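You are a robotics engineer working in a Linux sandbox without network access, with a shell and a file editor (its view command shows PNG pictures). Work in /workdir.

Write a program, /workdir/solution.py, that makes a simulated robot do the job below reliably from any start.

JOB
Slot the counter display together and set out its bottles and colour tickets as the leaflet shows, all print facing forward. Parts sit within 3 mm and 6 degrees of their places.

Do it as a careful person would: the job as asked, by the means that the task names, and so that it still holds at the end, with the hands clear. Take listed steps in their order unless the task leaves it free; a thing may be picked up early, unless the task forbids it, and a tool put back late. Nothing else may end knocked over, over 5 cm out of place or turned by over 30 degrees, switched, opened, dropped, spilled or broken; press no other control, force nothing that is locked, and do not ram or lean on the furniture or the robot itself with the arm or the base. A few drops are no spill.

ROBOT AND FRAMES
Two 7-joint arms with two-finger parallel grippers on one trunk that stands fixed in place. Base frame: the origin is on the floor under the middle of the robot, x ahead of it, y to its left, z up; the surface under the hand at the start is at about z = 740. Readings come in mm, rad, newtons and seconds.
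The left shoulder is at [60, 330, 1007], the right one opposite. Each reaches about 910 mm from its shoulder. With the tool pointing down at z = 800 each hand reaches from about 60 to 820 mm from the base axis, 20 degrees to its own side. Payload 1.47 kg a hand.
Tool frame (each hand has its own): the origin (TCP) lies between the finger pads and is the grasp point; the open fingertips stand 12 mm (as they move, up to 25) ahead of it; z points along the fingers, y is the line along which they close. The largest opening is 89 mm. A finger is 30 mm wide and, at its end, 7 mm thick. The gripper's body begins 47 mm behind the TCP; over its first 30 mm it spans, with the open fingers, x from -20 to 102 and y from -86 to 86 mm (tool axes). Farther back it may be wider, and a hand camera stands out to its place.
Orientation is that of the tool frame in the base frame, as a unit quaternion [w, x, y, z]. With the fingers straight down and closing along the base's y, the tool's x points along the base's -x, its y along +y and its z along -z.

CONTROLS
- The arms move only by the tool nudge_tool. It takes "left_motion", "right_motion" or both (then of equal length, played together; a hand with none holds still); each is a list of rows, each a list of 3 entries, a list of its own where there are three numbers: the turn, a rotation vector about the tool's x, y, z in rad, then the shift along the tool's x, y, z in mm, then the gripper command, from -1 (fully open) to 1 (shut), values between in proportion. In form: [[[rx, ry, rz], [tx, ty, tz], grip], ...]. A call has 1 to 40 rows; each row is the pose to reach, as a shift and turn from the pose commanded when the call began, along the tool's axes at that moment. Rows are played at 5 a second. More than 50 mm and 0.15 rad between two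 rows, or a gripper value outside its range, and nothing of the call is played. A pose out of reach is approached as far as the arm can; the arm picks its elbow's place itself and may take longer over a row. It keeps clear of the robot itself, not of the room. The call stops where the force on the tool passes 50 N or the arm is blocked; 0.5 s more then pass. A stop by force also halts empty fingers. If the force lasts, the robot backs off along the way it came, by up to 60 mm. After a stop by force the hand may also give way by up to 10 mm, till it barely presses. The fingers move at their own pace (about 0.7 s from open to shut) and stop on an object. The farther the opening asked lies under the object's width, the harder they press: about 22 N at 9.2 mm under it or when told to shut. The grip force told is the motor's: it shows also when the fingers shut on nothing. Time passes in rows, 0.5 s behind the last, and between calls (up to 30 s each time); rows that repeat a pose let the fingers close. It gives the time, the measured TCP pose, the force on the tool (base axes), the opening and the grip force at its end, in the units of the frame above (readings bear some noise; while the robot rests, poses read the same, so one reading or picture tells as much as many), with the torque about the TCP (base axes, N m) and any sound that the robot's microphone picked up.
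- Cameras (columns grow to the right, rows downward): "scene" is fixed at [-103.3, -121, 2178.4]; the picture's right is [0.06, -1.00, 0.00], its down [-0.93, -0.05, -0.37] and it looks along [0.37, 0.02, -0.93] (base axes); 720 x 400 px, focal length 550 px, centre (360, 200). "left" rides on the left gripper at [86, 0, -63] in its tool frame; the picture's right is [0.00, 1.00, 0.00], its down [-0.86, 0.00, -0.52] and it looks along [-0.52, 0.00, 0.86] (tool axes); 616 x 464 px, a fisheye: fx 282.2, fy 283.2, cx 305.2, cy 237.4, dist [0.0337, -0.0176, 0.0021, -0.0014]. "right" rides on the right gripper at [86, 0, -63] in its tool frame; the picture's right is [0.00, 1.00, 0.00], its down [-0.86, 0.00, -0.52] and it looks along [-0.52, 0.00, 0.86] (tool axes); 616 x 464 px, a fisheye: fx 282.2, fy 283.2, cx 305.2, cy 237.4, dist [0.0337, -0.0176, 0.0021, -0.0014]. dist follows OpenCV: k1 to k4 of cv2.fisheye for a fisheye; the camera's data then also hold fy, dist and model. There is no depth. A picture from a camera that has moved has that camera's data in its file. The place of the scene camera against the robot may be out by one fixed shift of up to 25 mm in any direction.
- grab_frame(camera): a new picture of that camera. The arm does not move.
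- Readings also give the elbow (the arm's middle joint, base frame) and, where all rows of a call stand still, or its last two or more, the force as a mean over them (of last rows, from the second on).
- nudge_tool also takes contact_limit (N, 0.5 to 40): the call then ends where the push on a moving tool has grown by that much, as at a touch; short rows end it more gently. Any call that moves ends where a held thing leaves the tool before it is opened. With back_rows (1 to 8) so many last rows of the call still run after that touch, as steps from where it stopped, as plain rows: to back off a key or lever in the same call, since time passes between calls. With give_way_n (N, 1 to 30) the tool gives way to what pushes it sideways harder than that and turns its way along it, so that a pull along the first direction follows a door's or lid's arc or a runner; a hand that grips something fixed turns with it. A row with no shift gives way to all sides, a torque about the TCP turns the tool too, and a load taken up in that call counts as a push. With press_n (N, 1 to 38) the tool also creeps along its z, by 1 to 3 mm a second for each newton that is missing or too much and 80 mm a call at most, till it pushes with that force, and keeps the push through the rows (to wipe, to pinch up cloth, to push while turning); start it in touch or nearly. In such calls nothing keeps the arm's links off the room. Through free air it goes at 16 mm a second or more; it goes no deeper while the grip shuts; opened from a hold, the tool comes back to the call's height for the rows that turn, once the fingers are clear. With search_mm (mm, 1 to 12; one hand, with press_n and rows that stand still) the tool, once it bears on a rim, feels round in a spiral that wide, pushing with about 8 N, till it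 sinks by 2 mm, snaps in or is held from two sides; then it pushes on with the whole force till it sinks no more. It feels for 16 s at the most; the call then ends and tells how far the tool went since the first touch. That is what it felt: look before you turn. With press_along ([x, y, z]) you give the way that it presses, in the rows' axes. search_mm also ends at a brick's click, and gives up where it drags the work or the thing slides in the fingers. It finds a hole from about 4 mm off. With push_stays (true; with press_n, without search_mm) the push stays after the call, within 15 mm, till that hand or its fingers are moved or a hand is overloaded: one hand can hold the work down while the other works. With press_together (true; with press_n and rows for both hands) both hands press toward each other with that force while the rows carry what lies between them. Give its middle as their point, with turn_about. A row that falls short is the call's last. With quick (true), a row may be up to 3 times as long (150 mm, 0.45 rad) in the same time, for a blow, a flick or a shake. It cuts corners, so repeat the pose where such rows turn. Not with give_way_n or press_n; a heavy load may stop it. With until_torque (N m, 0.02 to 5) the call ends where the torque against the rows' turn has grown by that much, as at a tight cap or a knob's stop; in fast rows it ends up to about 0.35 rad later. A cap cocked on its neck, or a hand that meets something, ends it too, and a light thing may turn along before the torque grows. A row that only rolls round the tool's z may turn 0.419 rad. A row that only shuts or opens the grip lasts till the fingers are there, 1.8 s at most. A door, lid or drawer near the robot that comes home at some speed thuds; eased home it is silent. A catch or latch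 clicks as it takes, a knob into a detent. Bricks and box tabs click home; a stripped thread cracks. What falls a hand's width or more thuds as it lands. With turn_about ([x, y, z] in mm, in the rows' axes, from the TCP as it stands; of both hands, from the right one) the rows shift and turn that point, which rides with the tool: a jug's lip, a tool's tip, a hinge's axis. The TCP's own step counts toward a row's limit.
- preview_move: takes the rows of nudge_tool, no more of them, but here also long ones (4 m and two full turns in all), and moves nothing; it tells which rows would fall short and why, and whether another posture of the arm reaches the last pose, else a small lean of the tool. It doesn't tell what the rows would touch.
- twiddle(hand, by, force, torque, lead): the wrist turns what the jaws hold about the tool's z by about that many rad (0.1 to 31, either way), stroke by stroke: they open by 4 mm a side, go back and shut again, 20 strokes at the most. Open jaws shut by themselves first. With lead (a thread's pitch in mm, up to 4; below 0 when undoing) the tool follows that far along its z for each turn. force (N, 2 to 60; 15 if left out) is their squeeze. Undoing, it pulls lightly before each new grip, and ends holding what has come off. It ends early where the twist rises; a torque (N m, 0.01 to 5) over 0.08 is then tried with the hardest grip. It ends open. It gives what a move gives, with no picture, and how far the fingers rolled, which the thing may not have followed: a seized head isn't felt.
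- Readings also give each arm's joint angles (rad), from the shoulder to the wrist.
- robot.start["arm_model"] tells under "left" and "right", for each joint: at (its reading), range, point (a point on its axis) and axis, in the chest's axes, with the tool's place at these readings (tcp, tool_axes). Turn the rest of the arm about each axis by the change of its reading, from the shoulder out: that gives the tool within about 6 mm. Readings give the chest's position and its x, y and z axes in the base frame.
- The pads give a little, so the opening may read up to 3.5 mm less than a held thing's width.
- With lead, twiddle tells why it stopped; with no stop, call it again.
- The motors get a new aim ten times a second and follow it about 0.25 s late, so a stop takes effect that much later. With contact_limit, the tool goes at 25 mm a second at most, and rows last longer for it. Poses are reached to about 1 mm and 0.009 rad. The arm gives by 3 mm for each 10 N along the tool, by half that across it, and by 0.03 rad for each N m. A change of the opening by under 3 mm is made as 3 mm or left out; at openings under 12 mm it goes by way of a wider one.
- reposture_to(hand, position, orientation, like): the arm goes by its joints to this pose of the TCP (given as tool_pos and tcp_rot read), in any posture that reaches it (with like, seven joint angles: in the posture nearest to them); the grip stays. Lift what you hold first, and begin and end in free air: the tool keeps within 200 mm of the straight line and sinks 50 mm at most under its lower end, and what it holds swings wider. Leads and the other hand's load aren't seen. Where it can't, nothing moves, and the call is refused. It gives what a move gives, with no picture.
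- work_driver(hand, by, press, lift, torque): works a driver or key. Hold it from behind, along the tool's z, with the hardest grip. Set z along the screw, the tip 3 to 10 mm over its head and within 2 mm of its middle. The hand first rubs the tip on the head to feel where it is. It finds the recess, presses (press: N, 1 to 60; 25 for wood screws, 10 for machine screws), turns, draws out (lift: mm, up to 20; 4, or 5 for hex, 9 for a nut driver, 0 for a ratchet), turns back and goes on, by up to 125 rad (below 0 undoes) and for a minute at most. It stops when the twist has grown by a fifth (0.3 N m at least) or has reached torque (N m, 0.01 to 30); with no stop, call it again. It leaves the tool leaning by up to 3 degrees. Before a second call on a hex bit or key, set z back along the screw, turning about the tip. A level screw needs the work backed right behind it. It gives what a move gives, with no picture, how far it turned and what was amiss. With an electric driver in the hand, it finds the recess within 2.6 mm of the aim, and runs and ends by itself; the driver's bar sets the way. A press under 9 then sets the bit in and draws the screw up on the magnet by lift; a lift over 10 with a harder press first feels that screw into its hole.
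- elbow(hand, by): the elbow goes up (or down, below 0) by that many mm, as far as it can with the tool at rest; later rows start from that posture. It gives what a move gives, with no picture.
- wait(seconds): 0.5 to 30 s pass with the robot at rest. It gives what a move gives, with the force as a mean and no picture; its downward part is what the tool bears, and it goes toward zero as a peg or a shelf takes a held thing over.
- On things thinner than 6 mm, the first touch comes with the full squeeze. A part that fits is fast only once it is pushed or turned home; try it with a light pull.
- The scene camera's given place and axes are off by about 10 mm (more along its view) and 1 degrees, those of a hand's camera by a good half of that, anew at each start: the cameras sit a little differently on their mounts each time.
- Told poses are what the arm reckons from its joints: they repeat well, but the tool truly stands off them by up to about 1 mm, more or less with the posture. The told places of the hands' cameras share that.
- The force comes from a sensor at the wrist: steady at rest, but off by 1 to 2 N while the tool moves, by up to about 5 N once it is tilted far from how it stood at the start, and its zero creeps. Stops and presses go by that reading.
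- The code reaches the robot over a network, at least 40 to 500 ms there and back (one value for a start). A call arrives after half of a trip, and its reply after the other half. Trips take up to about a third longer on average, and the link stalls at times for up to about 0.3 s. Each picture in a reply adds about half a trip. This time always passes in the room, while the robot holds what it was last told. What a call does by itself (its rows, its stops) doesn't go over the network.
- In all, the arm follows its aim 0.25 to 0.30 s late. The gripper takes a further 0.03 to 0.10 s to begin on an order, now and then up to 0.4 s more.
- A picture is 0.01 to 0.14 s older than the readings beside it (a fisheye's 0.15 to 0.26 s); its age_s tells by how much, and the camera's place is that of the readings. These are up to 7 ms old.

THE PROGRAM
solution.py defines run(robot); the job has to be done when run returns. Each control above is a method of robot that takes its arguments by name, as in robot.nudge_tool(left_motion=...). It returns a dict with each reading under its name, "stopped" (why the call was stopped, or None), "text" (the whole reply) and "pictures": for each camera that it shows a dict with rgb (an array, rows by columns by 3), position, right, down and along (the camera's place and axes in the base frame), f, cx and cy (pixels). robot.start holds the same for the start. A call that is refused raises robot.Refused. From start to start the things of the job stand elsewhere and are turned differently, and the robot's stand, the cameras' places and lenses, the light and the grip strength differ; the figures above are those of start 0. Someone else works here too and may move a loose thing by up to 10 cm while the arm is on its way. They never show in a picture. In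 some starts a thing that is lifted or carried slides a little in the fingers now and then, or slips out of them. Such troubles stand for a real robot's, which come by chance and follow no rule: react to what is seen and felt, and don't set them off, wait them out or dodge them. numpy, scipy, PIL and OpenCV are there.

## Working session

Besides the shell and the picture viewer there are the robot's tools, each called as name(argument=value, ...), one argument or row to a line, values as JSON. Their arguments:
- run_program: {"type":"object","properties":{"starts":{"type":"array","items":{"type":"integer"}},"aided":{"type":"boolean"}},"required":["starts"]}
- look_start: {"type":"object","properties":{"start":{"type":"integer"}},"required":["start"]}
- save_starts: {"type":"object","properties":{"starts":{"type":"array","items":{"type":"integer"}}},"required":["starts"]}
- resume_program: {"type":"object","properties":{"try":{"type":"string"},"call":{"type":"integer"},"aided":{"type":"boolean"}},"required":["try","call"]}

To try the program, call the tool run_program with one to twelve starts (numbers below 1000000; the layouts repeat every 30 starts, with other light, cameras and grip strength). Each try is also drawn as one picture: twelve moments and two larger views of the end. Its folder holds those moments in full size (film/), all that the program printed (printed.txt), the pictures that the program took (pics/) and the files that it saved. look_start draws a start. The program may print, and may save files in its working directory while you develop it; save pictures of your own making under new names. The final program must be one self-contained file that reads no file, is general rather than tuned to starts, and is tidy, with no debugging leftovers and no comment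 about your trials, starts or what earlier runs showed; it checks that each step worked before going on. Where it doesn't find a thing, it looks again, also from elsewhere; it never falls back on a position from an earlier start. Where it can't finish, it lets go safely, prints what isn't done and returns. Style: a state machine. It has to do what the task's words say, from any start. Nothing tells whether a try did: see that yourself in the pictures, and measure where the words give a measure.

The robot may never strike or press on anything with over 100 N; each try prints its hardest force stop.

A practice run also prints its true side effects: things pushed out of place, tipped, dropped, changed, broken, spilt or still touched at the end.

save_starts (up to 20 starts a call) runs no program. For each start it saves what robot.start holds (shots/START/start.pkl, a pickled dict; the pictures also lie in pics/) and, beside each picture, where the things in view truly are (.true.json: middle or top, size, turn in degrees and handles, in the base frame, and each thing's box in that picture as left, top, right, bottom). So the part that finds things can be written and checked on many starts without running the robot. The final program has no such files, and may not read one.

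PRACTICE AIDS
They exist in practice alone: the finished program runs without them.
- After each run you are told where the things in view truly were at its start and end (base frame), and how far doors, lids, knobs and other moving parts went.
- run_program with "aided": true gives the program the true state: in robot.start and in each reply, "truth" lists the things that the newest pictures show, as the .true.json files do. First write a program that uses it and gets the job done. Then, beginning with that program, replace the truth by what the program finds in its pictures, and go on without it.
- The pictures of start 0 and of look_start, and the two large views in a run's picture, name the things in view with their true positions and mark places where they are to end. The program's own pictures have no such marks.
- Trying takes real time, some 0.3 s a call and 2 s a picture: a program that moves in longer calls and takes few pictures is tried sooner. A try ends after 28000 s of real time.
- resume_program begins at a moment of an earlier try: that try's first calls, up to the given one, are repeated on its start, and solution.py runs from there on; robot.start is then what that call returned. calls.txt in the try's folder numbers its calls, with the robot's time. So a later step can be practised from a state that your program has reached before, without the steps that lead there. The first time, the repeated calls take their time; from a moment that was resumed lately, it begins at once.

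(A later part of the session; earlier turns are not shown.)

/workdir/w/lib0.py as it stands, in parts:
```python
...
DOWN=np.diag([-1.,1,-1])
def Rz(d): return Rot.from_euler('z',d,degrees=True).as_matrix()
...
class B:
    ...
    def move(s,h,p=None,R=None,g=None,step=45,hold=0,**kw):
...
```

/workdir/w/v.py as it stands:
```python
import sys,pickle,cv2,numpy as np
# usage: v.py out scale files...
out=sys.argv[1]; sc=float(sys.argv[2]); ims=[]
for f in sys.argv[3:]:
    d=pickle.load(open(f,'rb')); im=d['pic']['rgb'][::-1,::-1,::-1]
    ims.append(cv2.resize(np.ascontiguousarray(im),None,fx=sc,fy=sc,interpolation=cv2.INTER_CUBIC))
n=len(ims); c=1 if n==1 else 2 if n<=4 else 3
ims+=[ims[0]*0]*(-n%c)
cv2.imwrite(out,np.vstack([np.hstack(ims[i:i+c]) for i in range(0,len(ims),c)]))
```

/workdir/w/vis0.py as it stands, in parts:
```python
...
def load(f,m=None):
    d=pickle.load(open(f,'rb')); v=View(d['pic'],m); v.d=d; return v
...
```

```bash
cd /workdir/runs; sed 's/ j7.*//; s/right //; s/left //; s/stopped in row.*tool got/STOP/' 008*/log.txt | grep -E -B1 "short|STOP|stop" | grep -v '^--' | cut -c1-150; cd 008*;  python3 ../../w/v.py ../../w/a.png 1.05 rail552.pkl head.pkl cream.pkl gold.pkl gold_o.pkl end.pkl
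```

```text
25.5 [549.  107.6 834. ] err [ 0.7 -0.3  2. ] rot [ 0 -2  0] None F [0.8, -0.2, 2.6] T [0.0, 0.19, 0.01] op 6.1 21.8
   short 0.5
50.2 [ 549.  -116.4  834. ] err [ 1.  -0.1  1.8] rot [ 8 -2  0] None F [-0.3, -0.5, 3.4] T [-0.08, -0.02, 0.01] op 6.1 21.5
   short 0.3
84.5 [580.5  10.  835.5] err [ 0.7 -0.4  1.2] rot [-3  0  0] None F [-0.1, 0.4, 2.2] T [-0.11, -0.02, 0.0] op 4.0 19.6
   short -0.3
114.4 [520.5  10.  799.5] err [ 0.7 -0.1  1.2] rot [ 0 -6  0] None F [0.1, -0.2, 2.0] T [-0.28, -0.05, 0.05] op 4.0 19.9
   short -0.3
140.3 [514.  285.  893.5] err [ 0.8 -0.3  1.3] rot [0 0 0] None F [-0.4, 0.3, 1.4] T [-0.11, 0.01, -0.03] op 4.0 19.7
   short -0.2
170.8 [471.   -5.  808.5] err [ 0.2 -0.1  1. ] rot [3 0 6] None F [1.4, 0.0, 0.2] T [0.06, -0.09, -0.11] op 4.0 19.9
   short -0.5
194.4 [ 607.5   -5.  1047. ] err [-0.3  0.1 -0.3] rot [ 4  7 -7] None F [-0.4, 0.1, -1.3] T [-0.03, -0.07, 0.0] op 4.0 20.7
197.9 [ 608.5   -4.5 1025.1] err [0. 0. 0.] rot [0 0 0] STOP F [-0.5, 0.4, -0.8] T [-0.12, -0.02, -0.02] op 4.0 20.1
   short 50.1
202.0 [ 608.3   -5.  1024.2] err [0. 0. 0.] rot [0 0 0] None F [-0.2, 0.4, 1.6] T [-0.34, -0.03, 0.01] op 4.0 20.6
   short 49.2
206.1 [ 608.1   -5.  1024.1] err [0. 0. 0.] rot [0 0 0] None F [0.0, 0.0, 0.7] T [-0.23, -0.05, 0.0] op 4.0 20.5
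   short 49.1
238.3 [520.   21.  852.5] err [-0.6 -0.3  0.1] rot [ 0  0 -1] None F [-0.5, 0.3, -1.0] T [-0.02, -0.09, 0.01] op 16.3 22.0
240.1 [520.6  20.  847.8] err [0. 0. 0.] rot [0 0 0] STOP F [-0.4, 0.3, 0.7] T [-0.16, -0.06, 0.0] op 16.3 21.7
   short 17.3
244.2 [520.1  20.6 847.7] err [0. 0. 0.] rot [0 0 0] None F [-0.6, 0.5, 0.9] T [-0.17, -0.11, 0.0] op 16.3 22.1
   short 17.2
248.3 [520.1  20.6 847.7] err [0. 0. 0.] rot [0 0 0] None F [-0.4, -0.3, 0.6] T [-0.08, -0.09, 0.0] op 16.3 21.4
   short 17.2
283.8 [544.8  21.  884.5] err [-0.6  0.3  0.2] rot [-1 -7 -3] None F [-0.6, 0.3, -1.1] T [0.0, -0.07, 0.01] op 12.8 21.5
285.3 [544.9  20.2 883.3] err [0. 0. 0.] rot [0 0 0] STOP F [-0.3, 0.2, 0.8] T [0.16, -0.07, 0.0] op 12.8 21.9
   short 16.8
289.4 [544.7  20.4 883.2] err [0. 0. 0.] rot [0 0 0] None F [-0.3, -0.5, 2.6] T [0.23, -0.11, 0.0] op 12.8 21.9
   short 16.7
293.5 [544.3  20.8 883.3] err [0. 0. 0.] rot [0 0 0] None F [-0.2, -0.2, 1.0] T [0.15, -0.06, -0.01] op 12.8 21.5
   short 16.8
```

View /workdir/w/a.png

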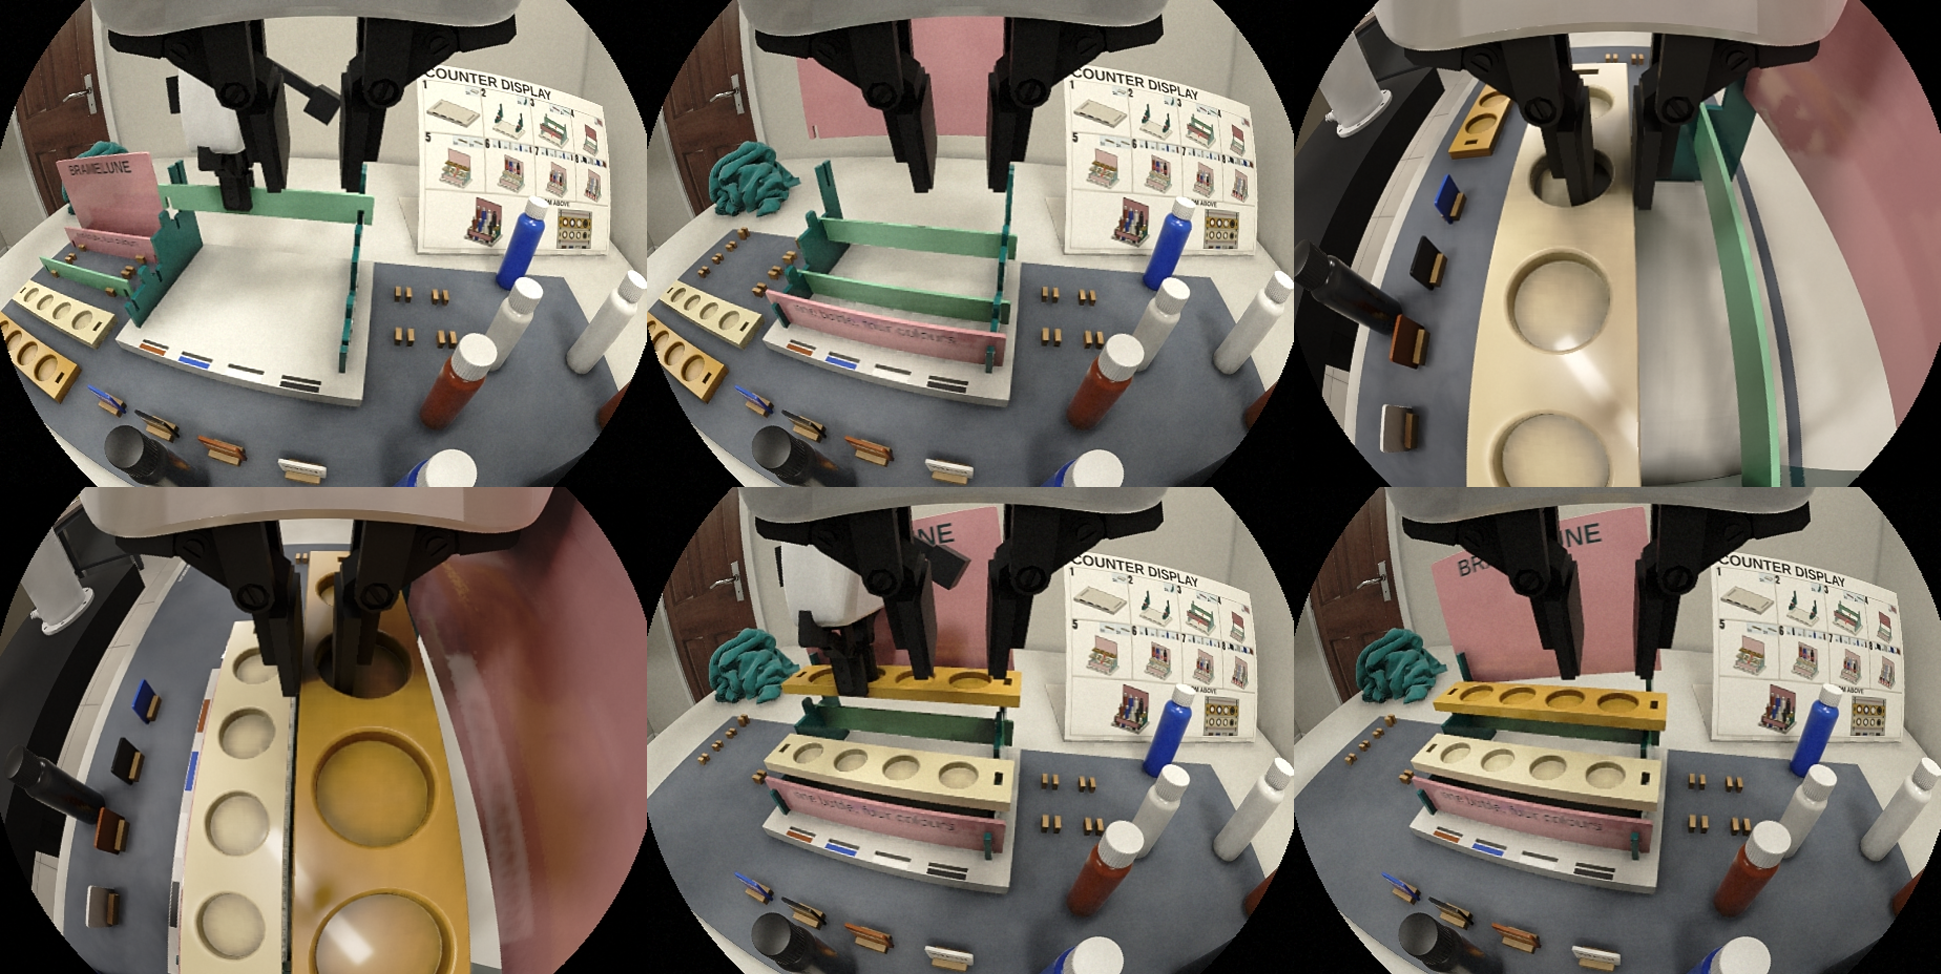

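```bash
cd /workdir
cat w/lib0.py > solution.py; cat >> solution.py <<'E'
def run(robot):
    import sys,time
    out=sys.stdout; sys.stdout=open('log.txt','w')
    b=B(robot); h='left'; Y=Rz(90)@DOWN
    b.move('right',[400,-300,1100],DOWN)
    b.move(h,[550,50,1050],Y)
    L=[]
    def rec(): 
        r=b.last; p,R=b.cmd[h]; L.append((p,R,r['left_tool_pos'],r['left_tcp_rot'],r['left_joint angles']))
    for k in list(range(12))+list(range(12,-1,-1)): b.move(h,[550,50,1050],Rz(90+np.degrees(.001*k))@DOWN); rec()
    for k in list(range(14))+list(range(14,-1,-1)): b.move(h,[550,50,1050-3*k],Y); rec()
    pickle.dump(L,open('L.pkl','wb'))
    sys.stdout.flush(); sys.stdout=out
E
```

```text
(no output)
```

run_program(
  starts=[1,2,3],
)

```text
start 1: the program ran to its end; ended at 51 s after 56 calls; force stops 0; side effects: none; picture: runs/009_start1/film.png
truly, at the start (base frame, mm): stepped side panel middle [702.0, -75.0, 819.0], turned -90.0 degrees; stepped side panel middle [702.0, -121.0, 819.0], turned -90.0 degrees; tall header sign middle [775.0, 385.0, 828.0], turned -90.0 degrees; low front sign middle [740.0, 385.0, 770.0], turned -90.0 degrees; cross rail middle [702.0, 385.0, 764.0], turned -90.0 degrees; cross rail middle [664.0, 385.0, 764.0], turned -90.0 degrees; cream display tier middle [598.0, 385.0, 754.0], turned -90.0 degrees; small dummy bottle middle [557.0, 16.0, 800.0], turned -98.0 degrees; small dummy bottle middle [501.0, -65.0, 800.0], turned -100.0 degrees; small dummy bottle middle [564.0, -302.0, 800.0], turned -31.0 degrees; small dummy bottle middle [779.0, -312.0, 800.0], turned 55.0 degrees; gold display tier middle [509.0, 395.0, 754.0], turned -84.0 degrees; tall dummy bottle middle [677.0, -272.0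, 812.0], turned -135.0 degrees; tall dummy bottle middle [742.0, -193.0, 812.0], turned -90.0 degrees; tall dummy bottle middle [563.0, -189.0, 812.0], turned -114.0 degrees; tall dummy bottle middle [585.0, -412.0, 758.0], turned 172.0 degrees
truly, at the end (base frame, mm): stepped side panel middle [702.0, -75.0, 819.0], turned -90.0 degrees; stepped side panel middle [702.0, -121.0, 819.0], turned -90.0 degrees; tall header sign middle [775.0, 385.0, 828.0], turned -90.0 degrees; low front sign middle [740.0, 385.0, 770.0], turned -90.0 degrees; cross rail middle [702.0, 385.0, 764.0], turned -90.0 degrees; cross rail middle [664.0, 385.0, 764.0], turned -90.0 degrees; cream display tier middle [598.0, 385.0, 754.0], turned -90.0 degrees; small dummy bottle middle [557.0, 16.0, 800.0], turned -98.0 degrees; small dummy bottle middle [501.0, -65.0, 800.0], turned -100.0 degrees; small dummy bottle middle [564.0, -302.0, 800.0], turned -31.0 degrees; small dummy bottle middle [779.0, -312.0, 800.0], turned 55.0 degrees; gold display tier middle [509.0, 395.0, 754.0], turned -84.0 degrees; tall dummy bottle middle [677.0, -272.0, 812.0], turned -135.0 degrees; tall dummy bottle middle [742.0, -193.0, 812.0], turned -90.0 degrees; tall dummy bottle middle [563.0, -189.0, 812.0], turned -114.0 degrees; tall dummy bottle middle [585.0, -412.0, 758.0], turned 172.0 degrees

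start 2: the program ran to its end; ended at 48 s after 56 calls; force stops 0; side effects: none; picture: runs/009_start2/film.png
truly, at the start (base frame, mm): stepped side panel middle [702.0, -175.0, 819.0], turned -90.0 degrees; stepped side panel middle [702.0, -221.0, 819.0], turned -90.0 degrees; tall header sign middle [775.0, 285.0, 828.0], turned -90.0 degrees; low front sign middle [740.0, 285.0, 770.0], turned -90.0 degrees; cross rail middle [702.0, 285.0, 764.0], turned -90.0 degrees; cross rail middle [664.0, 285.0, 764.0], turned -90.0 degrees; cream display tier middle [598.0, 285.0, 754.0], turned -90.0 degrees; small dummy bottle middle [574.0, -181.0, 800.0], turned -90.0 degrees; small dummy bottle middle [508.0, -181.0, 800.0], turned -90.0 degrees; small dummy bottle middle [615.0, -263.0, 800.0], turned -69.0 degrees; small dummy bottle middle [570.0, -415.0, 800.0], turned -113.0 degrees; gold display tier middle [502.0, 365.0, 754.0], turned -97.0 degrees; tall dummy bottle middle [528.0, -272.0, 812.0], turned -68.0 degrees; tall dummy bottle middle [707.0, -298.0, 812.0], turned 57.0 degrees; tall dummy bottle middle [471.0, -53.0, 812.0], turned 135.0 degrees; tall dummy bottle middle [767.0, -415.0, 812.0], turned -156.0 degrees
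truly, at the end (base frame, mm): stepped side panel middle [702.0, -175.0, 819.0], turned -90.0 degrees; stepped side panel middle [702.0, -221.0, 819.0], turned -90.0 degrees; tall header sign middle [775.0, 285.0, 828.0], turned -90.0 degrees; low front sign middle [740.0, 285.0, 770.0], turned -90.0 degrees; cross rail middle [702.0, 285.0, 764.0], turned -90.0 degrees; cross rail middle [664.0, 285.0, 764.0], turned -90.0 degrees; cream display tier middle [598.0, 285.0, 754.0], turned -90.0 degrees; small dummy bottle middle [574.0, -181.0, 800.0], turned -90.0 degrees; small dummy bottle middle [508.0, -181.0, 800.0], turned -90.0 degrees; small dummy bottle middle [615.0, -263.0, 800.0], turned -69.0 degrees; small dummy bottle middle [570.0, -415.0, 800.0], turned -113.0 degrees; gold display tier middle [502.0, 365.0, 754.0], turned -97.0 degrees; tall dummy bottle middle [528.0, -272.0, 812.0], turned -68.0 degrees; tall dummy bottle middle [707.0, -298.0, 812.0], turned 57.0 degrees; tall dummy bottle middle [471.0, -53.0, 812.0], turned 135.0 degrees; tall dummy bottle middle [767.0, -415.0, 812.0], turned -156.0 degrees

start 3: the program ran to its end; ended at 61 s after 56 calls; force stops 0; side effects: none; picture: runs/009_start3/film.png
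truly, at the start (base frame, mm): stepped side panel middle [652.0, -25.0, 819.0], turned -90.0 degrees; stepped side panel middle [652.0, -71.0, 819.0], turned -90.0 degrees; tall header sign middle [726.0, 435.0, 828.0], turned -90.0 degrees; low front sign middle [690.0, 435.0, 770.0], turned -90.0 degrees; cross rail middle [652.0, 435.0, 764.0], turned -90.0 degrees; cross rail middle [614.0, 435.0, 764.0], turned -90.0 degrees; cream display tier middle [808.0, 368.0, 746.0], turned 89.0 degrees; small dummy bottle middle [524.0, -31.0, 800.0], turned -90.0 degrees; small dummy bottle middle [468.0, -77.0, 800.0], turned -103.0 degrees; small dummy bottle middle [619.0, -207.0, 800.0], turned 66.0 degrees; small dummy bottle middle [452.0, -191.0, 800.0], turned 39.0 degrees; gold display tier middle [466.0, 435.0, 754.0], turned -90.0 degrees; tall dummy bottle middle [706.0, -293.0, 812.0], turned 23.0 degrees; tall dummy bottle middle [657.0, -132.0, 812.0], turned 35.0 degrees; tall dummy bottle middle [560.0, -164.0, 812.0], turned -176.0 degrees; tall dummy bottle middle [734.0, -218.0, 812.0], turned -108.0 degrees
truly, at the end (base frame, mm): stepped side panel middle [652.0, -25.0, 819.0], turned -90.0 degrees; stepped side panel middle [652.0, -71.0, 819.0], turned -90.0 degrees; tall header sign middle [726.0, 435.0, 828.0], turned -90.0 degrees; low front sign middle [690.0, 435.0, 770.0], turned -90.0 degrees; cross rail middle [652.0, 435.0, 764.0], turned -90.0 degrees; cross rail middle [614.0, 435.0, 764.0], turned -90.0 degrees; cream display tier middle [808.0, 368.0, 746.0], turned 89.0 degrees; small dummy bottle middle [524.0, -31.0, 800.0], turned -90.0 degrees; small dummy bottle middle [468.0, -77.0, 800.0], turned -103.0 degrees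; small dummy bottle middle [619.0, -207.0, 800.0], turned 66.0 degrees; small dummy bottle middle [452.0, -191.0, 800.0], turned 39.0 degrees; gold display tier middle [466.0, 435.0, 754.0], turned -90.0 degrees; tall dummy bottle middle [706.0, -293.0, 812.0], turned 23.0 degrees; tall dummy bottle middle [657.0, -132.0, 812.0], turned 35.0 degrees; tall dummy bottle middle [560.0, -164.0, 812.0], turned -176.0 degrees; tall dummy bottle middle [734.0, -218.0, 812.0], turned -108.0 degrees
```

```bash
cd /workdir/runs; ls -d 0*; ls -l --time-style=full-iso 0{09,10,11}*/film.png | cut -c30-; cat > ../w/q.py <<'E'
import pickle,sys,numpy as np
from scipy.spatial.transform import Rotation as Rot
np.set_printoptions(suppress=True,linewidth=200)
for f in sys.argv[1:]:
    L=pickle.load(open(f,'rb'))
    J=np.array([l[4] for l in L]); E=np.array([np.array(l[2])-l[0] for l in L])
    W=np.array([Rot.from_matrix(Rot.from_quat(np.roll(l[3],-1)).as_matrix()@l[1].T).as_rotvec() for l in L])*1000
    print('j7',((J[:25,6]-J[0,6])*1000).round().astype(int))
    for i in range(3): print('xyz'[i],E[25:,i].round(1))
    for i in range(3): print('r'+'xyz'[i],W[25:,i].round().astype(int))
E
python3 ../w/q.py 009*/L.pkl 010*/L.pkl
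```

```text
003_start0
004_start0
005_start0
006_start0
007_start0
008_start0
009_start1
009_start2
009_start3
742 1970-01-01 00:00:00.000000000 +0000 009_start1/film.png
907 1970-01-01 00:00:00.000000000 +0000 009_start2/film.png
021 1970-01-01 00:00:00.000000000 +0000 009_start3/film.png
j7 [0 0 0 0 0 9 9 9 9 9 9 9 9 9 9 9 9 9 9 9 9 9 0 0 0]
x [ 0.2  0.   0.1  0.   0.1  0.5  0.3  0.1  0.6  0.6  0.2  0.5  0.7  0.3  0.3  0.4  0.2  0.  -0.1  0.3  0.  -0.2 -0.2 -0.1 -0.2 -0.3 -0.1 -0.2 -0.2]
y [ 0.2  0.1 -0.1 -0.2 -0.3 -0.1 -0.1 -0.2  0.  -0.1 -0.1 -0.2 -0.2 -0.2  0.  -0.3 -0.1  0.2  0.1 -0.2  0.1  0.2  0.2  0.1  0.3  0.  -0.1 -0.1  0.2]
z [-0.6 -0.7 -0.7  0.  -0.2  0.1 -0.7 -0.5  0.1 -0.3 -0.5 -0.2 -0.2 -0.7 -0.7  0.2  0.2 -0.4  0.   0.1 -0.2  0.2 -0.4  0.  -0.5 -0.3  0.1  0.1  0. ]
rx [1 1 1 1 1 1 1 1 1 1 1 1 1 1 1 3 1 1 1 3 1 1 1 1 1 1 1 1 1]
ry [1 1 1 1 1 1 1 1 1 1 1 1 1 1 1 0 1 1 1 0 1 1 1 1 1 1 1 1 1]
rz [ 0  0  0  0  0  0  0  0  0  0  0 -1 -1  0 -1  0  0  0  0  0  0  0  0  0  0  0  0  0  0]
j7 [0 0 0 0 0 0 0 0 0 7 7 7 7 7 7 7 7 7 7 0 0 0 0 0 0]
x [-0.3 -0.2 -0.2  0.   0.2  0.1  0.   0.1  0.3 -0.1 -0.1 -0.2 -0.1 -0.1  0.  -0.1 -0.2 -0.3 -0.4 -0.2 -0.1 -0.3 -0.2 -0.2 -0.3 -0.3 -0.1 -0.1  0. ]
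y [-0.1 -0.5 -0.3 -0.5 -0.4 -0.5 -0.3 -0.6 -0.5 -0.7 -0.4 -0.4 -0.4 -0.2 -0.2 -0.3 -0.2  0.1  0.  -0.3 -0.1  0.1 -0.1 -0.1  0.1  0.1  0.2 -0.1  0. ]
z [ 0.   0.1 -0.5  0.2  0.1  0.  -0.4  0.5  0.1  0.  -0.4  0.4  0.5  0.  -0.4  0.2  0.1  0.4  0.4 -0.1  0.   0.   0.4 -0.3 -0.2  0.   0.4  0.4 -0.6]
rx [3 3 1 1 3 3 1 3 3 3 1 1 3 3 1 3 3 3 3 3 3 3 3 3 3 3 3 3 1]
ry [0 0 1 1 0 0 1 0 0 0 1 1 0 0 1 0 0 0 0 0 0 0 0 0 0 0 0 0 1]
rz [3 3 3 3 3 3 3 3 3 3 3 3 3 3 3 3 3 3 3 3 3 3 3 3 3 3 3 3 3]
j7 [0 0 0 0 0 0 0 8 8 8 8 8 8 8 8 8 8 8 8 8 8 0 0 0 0]
x [-0.4 -0.3 -0.3 -0.2 -0.2  0.1  0.   0.3  0.3  0.2  0.4 -0.6 -0.6 -0.5  0.2 -0.3 -0.3 -0.3  0.8 -0.1  0.  -0.2  0.  -0.1 -0.4 -0.4 -0.2 -0.3 -0.4]
y [-0.3 -0.4 -0.3 -0.2 -0.4 -0.2 -0.3  0.2 -0.2 -0.3  0.   0.  -0.2 -0.2 -0.2 -0.1 -0.1 -0.2  0.3 -0.1  0.   0.1  0.  -0.2 -0.1  0.  -0.2  0.1 -0.1]
z [ 0.   0.7  0.3  0.3  0.1  0.1 -0.2 -0.4  0.4 -0.4  0.4  0.1  0.1  0.  -0.2  0.5  0.4  0.7  0.1  0.3  0.1  0.   0.3  0.4  0.2 -0.1  0.1 -0.2 -0.1]
rx [-4 -4 -4 -4 -4 -4 -4 -4 -4 -4 -4 -4 -4 -4 -4 -4 -4 -4 -4 -4 -4 -4 -4 -4 -4 -4 -4 -4 -4]
ry [1 1 1 1 1 1 1 1 1 1 1 1 1 1 1 1 1 1 1 1 1 1 1 1 1 1 1 1 1]
rz [3 3 3 3 3 3 3 3 3 3 3 3 3 3 3 3 3 3 3 3 3 3 3 3 3 3 3 3 3]ls: cannot access '010*/film.png': No such file or directory
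ls: cannot access '011*/film.png': No such file or directory
Traceback (most recent call last):
  File "/workdir/runs/../w/q.py", line 5, in <module>
    L=pickle.load(open(f,'rb'))
                  ~~~~^^^^^^^^
FileNotFoundError: [Errno 2] No such file or directory: '010*/L.pkl'
```

```bash
cd /workdir; ls; ls w; cat w/lib0.py
```

```text
pics
runs
shots
solution.py
start0
w
a.png
b.png
cal0.npy
cal0.py
gm.py
lib0.py
q.py
sheet0.png
sheet1.png
sheet2.png
tr.py
v.py
vis0.py
import numpy as np, pickle, cv2
from scipy.spatial.transform import Rotation as Rot
def q2R(q): return Rot.from_quat([q[1],q[2],q[3],q[0]]).as_matrix()
DOWN=np.diag([-1.,1,-1])
def Rz(d): return Rot.from_euler('z',d,degrees=True).as_matrix()
def Ry(d): return Rot.from_euler('y',d,degrees=True).as_matrix()
def Rx(d): return Rot.from_euler('x',d,degrees=True).as_matrix()
CAMP=np.array([86,0,-63.])
def G(op): return float(np.clip(1-2*op/89,-1,1))
class B:
    def __init__(s,robot):
        s.r=robot; s.last=robot.start; s.g={'left':-1,'right':-1}; s.n=0
        s.cmd={h:s.pose(h) for h in s.g}
    def pose(s,h): return np.array(s.last[h+'_tool_pos']),q2R(s.last[h+'_tcp_rot'])
    def move(s,h,p=None,R=None,g=None,step=45,hold=0,**kw):
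        p0,R0=s.cmd[h]; p=p0 if p is None else np.array(p,float)
        if R is None: R=R0
        if g is not None: s.g[h]=g
        d=R0.T@(p-p0); w=Rot.from_matrix(R0.T@R).as_rotvec()
        n=int(max(1,np.ceil(np.linalg.norm(d)/step),np.ceil(np.linalg.norm(w)/0.14)))
        rows=[[list(w*k/n),list(d*k/n),s.g[h]] for k in range(1,n+1)]
        rows+=[rows[-1]]*hold
        s.last=s.r.nudge_tool(**{h+'_motion':rows},**kw)
        p1,R1=s.pose(h); s.cmd[h]=(p,R)
        if s.last['stopped'] or np.linalg.norm(p1-p)>8 or Rot.from_matrix(R1.T@R).magnitude()>.05: s.cmd[h]=(p1,R1)
        s.show(h); return s.last
    def show(s,h):
        p,R=s.cmd[h];p1,R1=s.pose(h)
        print(s.last['clock'],h,np.round(p,1),'err',np.round(p1-p,1),'rot',np.round(Rot.from_matrix(R1@R.T).as_rotvec()*1000).astype(int),s.last['stopped'],'F',s.last[h+'_wrist_force'],'T',s.last[h+'_ft_torque'],'op',s.last[h+'_opening'],s.last[h+'_finger_force'],'j7',s.last[h+'_joint angles'][6])
    def wait(s,h,t=.5): s.last=s.r.wait(seconds=t); s.show(h)
    def shot(s,h,name):
        r=s.r.grab_frame(camera=h)
        pickle.dump({'pic':r['pictures'][h],'truth':r.get('truth'),'pose':s.pose(h) if h!='scene' else None,'last':{k:v for k,v in s.last.items() if k not in('pictures','truth')}},open(f'{name}.pkl','wb'))
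        return r
    def look(s,h,cam,R,name):
        s.move(h,np.array(cam)-R@CAMP,R); s.wait(h); return s.shot(h,name)
```

```bash
cd /workdir; cat w/vis0.py; cat w/cal0.py; cat w/tr.py; cat w/v.py
```

```text
import numpy as np, pickle, cv2
from scipy.spatial.transform import Rotation as Rot
from scipy.optimize import least_squares
from scipy.ndimage import map_coordinates
class View:
    def __init__(s,pic,mount=None):
        s.rgb=pic['rgb']; s.p0=np.array(pic['position'],float)
        R=np.array([pic['right'],pic['down'],pic['along']],float).T
        u,_,vt=np.linalg.svd(R); s.R0=u@vt
        s.f=np.array([pic['f'],pic.get('fy',pic['f'])]); s.c=np.array([pic['cx'],pic['cy']]); s.k=pic.get('dist')
        s.img=cv2.GaussianBlur(s.rgb.astype(np.float32),(0,0),.7)
        s.set(np.zeros(6) if mount is None else mount)
    def set(s,m):
        s.p=s.p0+s.R0@m[:3]; s.R=s.R0@Rot.from_rotvec(m[3:]).as_matrix()
    def proj(s,P):
        q=(np.asarray(P,float)-s.p)@s.R
        if s.k is None: return q[...,:2]/q[...,2:]*s.f+s.c
        r=np.hypot(q[...,0],q[...,1])+1e-9; t=np.arctan2(r,q[...,2]); t2=np.minimum(t,1.4)**2; k=s.k
        return q[...,:2]*(t*(1+t2*(k[0]+t2*(k[1]+t2*(k[2]+t2*k[3]))))/r)[...,None]*s.f+s.c
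    def ray(s,uv):
        q=(np.asarray(uv,float)-s.c)/s.f; d=np.hypot(q[...,0],q[...,1])+1e-9; t=d.copy(); k=s.k
        for _ in range(8):
            t2=t*t; t=d/(1+t2*(k[0]+t2*(k[1]+t2*(k[2]+t2*k[3]))))
        return np.concatenate([q*(np.sin(t)/d)[...,None],np.cos(t)[...,None]],-1)@s.R.T
    def ortho(s,o,a,b,na,nb):
        P=np.asarray(o,float)+np.arange(na)[None,:,None]*np.asarray(a,float)+np.arange(nb)[:,None,None]*np.asarray(b,float)
        uv=s.proj(P).astype(np.float32)
        return cv2.remap(s.rgb,uv[...,0],uv[...,1],cv2.INTER_CUBIC)
def load(f,m=None):
    d=pickle.load(open(f,'rb')); v=View(d['pic'],m); v.d=d; return v
def grid(v,o,ax,ay,w,h,sc,step=10):
    """ortho picture; ax/ay = signed axis (1,2,3) for columns / rows, o = top left corner"""
    a=np.eye(3)[abs(ax)-1]*np.sign(ax); b=np.eye(3)[abs(ay)-1]*np.sign(ay)
    im=np.ascontiguousarray(v.ortho(o,a/sc,b/sc,int(w*sc),int(h*sc))[...,::-1]); ov=im.copy()
    for t in range(0,w,step): cv2.line(ov,(int(t*sc),0),(int(t*sc),9999),(0,0,255),1)
    for t in range(0,h,step): cv2.line(ov,(0,int(t*sc)),(9999,int(t*sc)),(0,0,255),1)
    im=cv2.addWeighted(im,.75,ov,.25,0)
    for t in range(0,w,step): cv2.putText(im,'%g'%(o[abs(ax)-1]+np.sign(ax)*t),(int(t*sc)+1,11),0,.38,(0,255,255),1)
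    for t in range(0,h,step): cv2.putText(im,'%g'%(o[abs(ay)-1]+np.sign(ay)*t),(0,int(t*sc)+11),0,.38,(255,0,255),1)
    return im

def finger_mask(v):
    g=cv2.GaussianBlur(v.rgb.max(2),(0,0),1.5)
    m=np.zeros(g.shape,np.uint8)
    for poly in ([(190,288),(215,288),(232,345),(200,425),(60,464),(0,464),(0,420),(130,350)],[(435,288),(410,288),(395,345),(420,425),(560,464),(616,464),(616,420),(490,350)],[(0,420),(616,420),(616,464),(0,464)]):
        cv2.fillPoly(m,[np.array(poly)],1)
    m=cv2.dilate(m,np.ones((41,41),np.uint8))
    yy,xx=np.mgrid[:464,:616]; m|=(np.hypot(xx-v.c[0],yy-v.c[1])>300)
    return m>0
def seek(v,P,N,rng,pol):
    """edge points P with outward normals N (3D); returns measured pixel, normal, strength"""
    uv=v.proj(P); 
    t=v.proj(P+N[1]*.1)-uv; t/=np.linalg.norm(t,axis=1,keepdims=True)+1e-12
    n=np.stack([-t[:,1],t[:,0]],1); n*=np.sign((n*(v.proj(P+N[0]*.1)-uv)).sum(1))[:,None]
    s=np.arange(-rng,rng+.01,.25)
    q=uv[:,None]+s[None,:,None]*n[:,None]
    g=v.img.mean(2)
    f=lambda q: map_coordinates(g,[q[...,1],q[...,0]],order=3 if rng<3 else 1,mode='nearest')
    d=(f(q+.5*n[:,None])-f(q-.5*n[:,None]))*pol[:,None]
    i=np.clip(d.argmax(1),1,len(s)-2); r=np.arange(len(P))
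    a,b,c=d[r,i-1],d[r,i],d[r,i+1]
    off=s[i]+.25*np.clip(.5*(a-c)/(a-2*b+c-1e-9),-1,1)
    return uv+off[:,None]*n,n,b*(np.abs(off)<rng-.3)
from vis0 import *
def rect(cx,cy,hx,hy,z,pol,nx,ny,sides='+x-x+y-y'):
    out=[]
    for s in (1,-1):
        if ('+x' if s>0 else '-x') in sides:
            for t in np.linspace(-1,1,ny+2)[1:-1]: out.append([cx+s*hx,cy+t*hy,z,s,0,0,0,1,0,pol])
        if ('+y' if s>0 else '-y') in sides:
            for t in np.linspace(-1,1,nx+2)[1:-1]: out.append([cx+t*hx,cy+s*hy,z,0,s,0,1,0,0,pol])
    return out
names='hx hy sx sy shx shy tx tp thx thy'.split()
def model(g):
    hx,hy,sx,sy,shx,shy,tx,tp,thx,thy=g
    o=rect(0,0,hx,hy,0,-1,20,28)
    for s in(1,-1): o+=rect(sx,s*sy,shx,shy,0,1,12,2)
    for k in(-1.5,-.5,.5,1.5): o+=rect(tx,k*tp,thx,thy,0,1,1,5)
    return np.array(o)
D='../runs/004_start0/'
V=[(0,load(D+f'L{i}.pkl')) for i in range(8)]+[(1,load(D+f'R{i}.pkl')) for i in range(7)]
for h,v in V: v.mask=finger_mask(v)
x=np.r_[527,0,760,0, [96,134,9,113.5,45.7,3.5,-85,52.8,2,17.8], np.zeros(12), np.zeros(6*len(V))]
def world(x):
    M=model(x[4:14]); R=Rot.from_euler('z',x[3]).as_matrix()
    return M[:,:3]@R.T+x[:3],M[:,3:6]@R.T,M[:,6:9]@R.T,M[:,9]
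def setv(x):
    for i,(h,v) in enumerate(V): v.set(x[14+6*h:20+6*h]+x[26+6*i:32+6*i])
for it,rng in enumerate((22,14,8,4,2.5,2,2)):
    setv(x); P,N,T,pol=world(x); obs=[]
    for h,v in V:
        m,n,st=seek(v,P,(N,T),rng,pol)
        u=np.clip(v.proj(P).round().astype(int),0,[615,463])
        ok=(st>8)&~v.mask[u[:,1],u[:,0]]&(u.min(1)>3)
        outer=np.arange(len(P))<96
        ok&=~outer|(((v.p-P)*N).sum(1)<0)
        if it<2: ok&=outer|(np.arange(len(P))<96+56)
        obs.append((ok,m[ok],n[ok]))
    x0=x.copy()
    def res(x):
        setv(x); P=world(x)[0]
        r=[((v.proj(P[ok])-m)*n).sum(1) for (h,v),(ok,m,n) in zip(V,obs)]
        res.r=r
        return np.concatenate(r+[(x[4:14]-x0[4:14])*(50 if it<3 else .01),(x[26:].reshape(-1,6)/np.array([.4,.4,.4,.002,.002,.002])).ravel()*.5,(x[14:26].reshape(-1,6)/np.array([5,5,5,.01,.01,.01])).ravel()*.3])
    x=least_squares(res,x,loss='soft_l1',f_scale=.5,x_scale='jac',max_nfev=15).x; res(x)
    print(rng,np.median(np.abs(np.concatenate(res.r))).round(3),x[:4].round(3))
np.set_printoptions(suppress=True,linewidth=150)
print(dict(zip(names,x[4:14].round(2).tolist())))
print(x[14:26].reshape(2,6).round(4))
for i,r in enumerate(res.r): print(i,len(r),np.median(np.abs(r)).round(2),(x[26+6*i:32+6*i]*[1,1,1,1e3,1e3,1e3]).round(2))
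np.save('cal0.npy',x)
import json,pickle
def truth(i):
    out=[]
    for c in ('scene','left','right'):
        for t in json.load(open(f'/workdir/shots/{i}/pics/000_{c}.true.json'))['things']:
            t={k:v for k,v in t.items() if k!='box'}
            if t not in out: out.append(t)
    return out
if __name__=='__main__':
  for i in range(30):
    s=pickle.load(open(f'/workdir/shots/{i}/start.pkl','rb'))
    T=truth(i)
    ab={'stepped side panel':'P','tall header sign':'H','low front sign':'F','cross rail':'R','cream display tier':'C','gold display tier':'G','small dummy bottle':'s','tall dummy bottle':'t'}
    T.sort(key=lambda t:'PHFRCGst'.find(ab.get(t['name'],'?')))
    print(i,len(T),' '.join(f"{ab.get(t['name'],t['name'])}({t['centre'][0]:.0f},{t['centre'][1]:.0f},{t['centre'][2]:.0f}"+(f",y{t['yaw']:.0f}" if t['name'][-6:]!='bottle' or t['tilt']>5 else '')+(f",T{t['tilt']}" if t['tilt'] else '')+")" for t in T))
import sys,pickle,cv2,numpy as np
# usage: v.py out scale files...
out=sys.argv[1]; sc=float(sys.argv[2]); ims=[]
for f in sys.argv[3:]:
    d=pickle.load(open(f,'rb')); im=d['pic']['rgb'][::-1,::-1,::-1]
    ims.append(cv2.resize(np.ascontiguousarray(im),None,fx=sc,fy=sc,interpolation=cv2.INTER_CUBIC))
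n=len(ims); c=1 if n==1 else 2 if n<=4 else 3
ims+=[ims[0]*0]*(-n%c)
cv2.imwrite(out,np.vstack([np.hstack(ims[i:i+c]) for i in range(0,len(ims),c)]))
```

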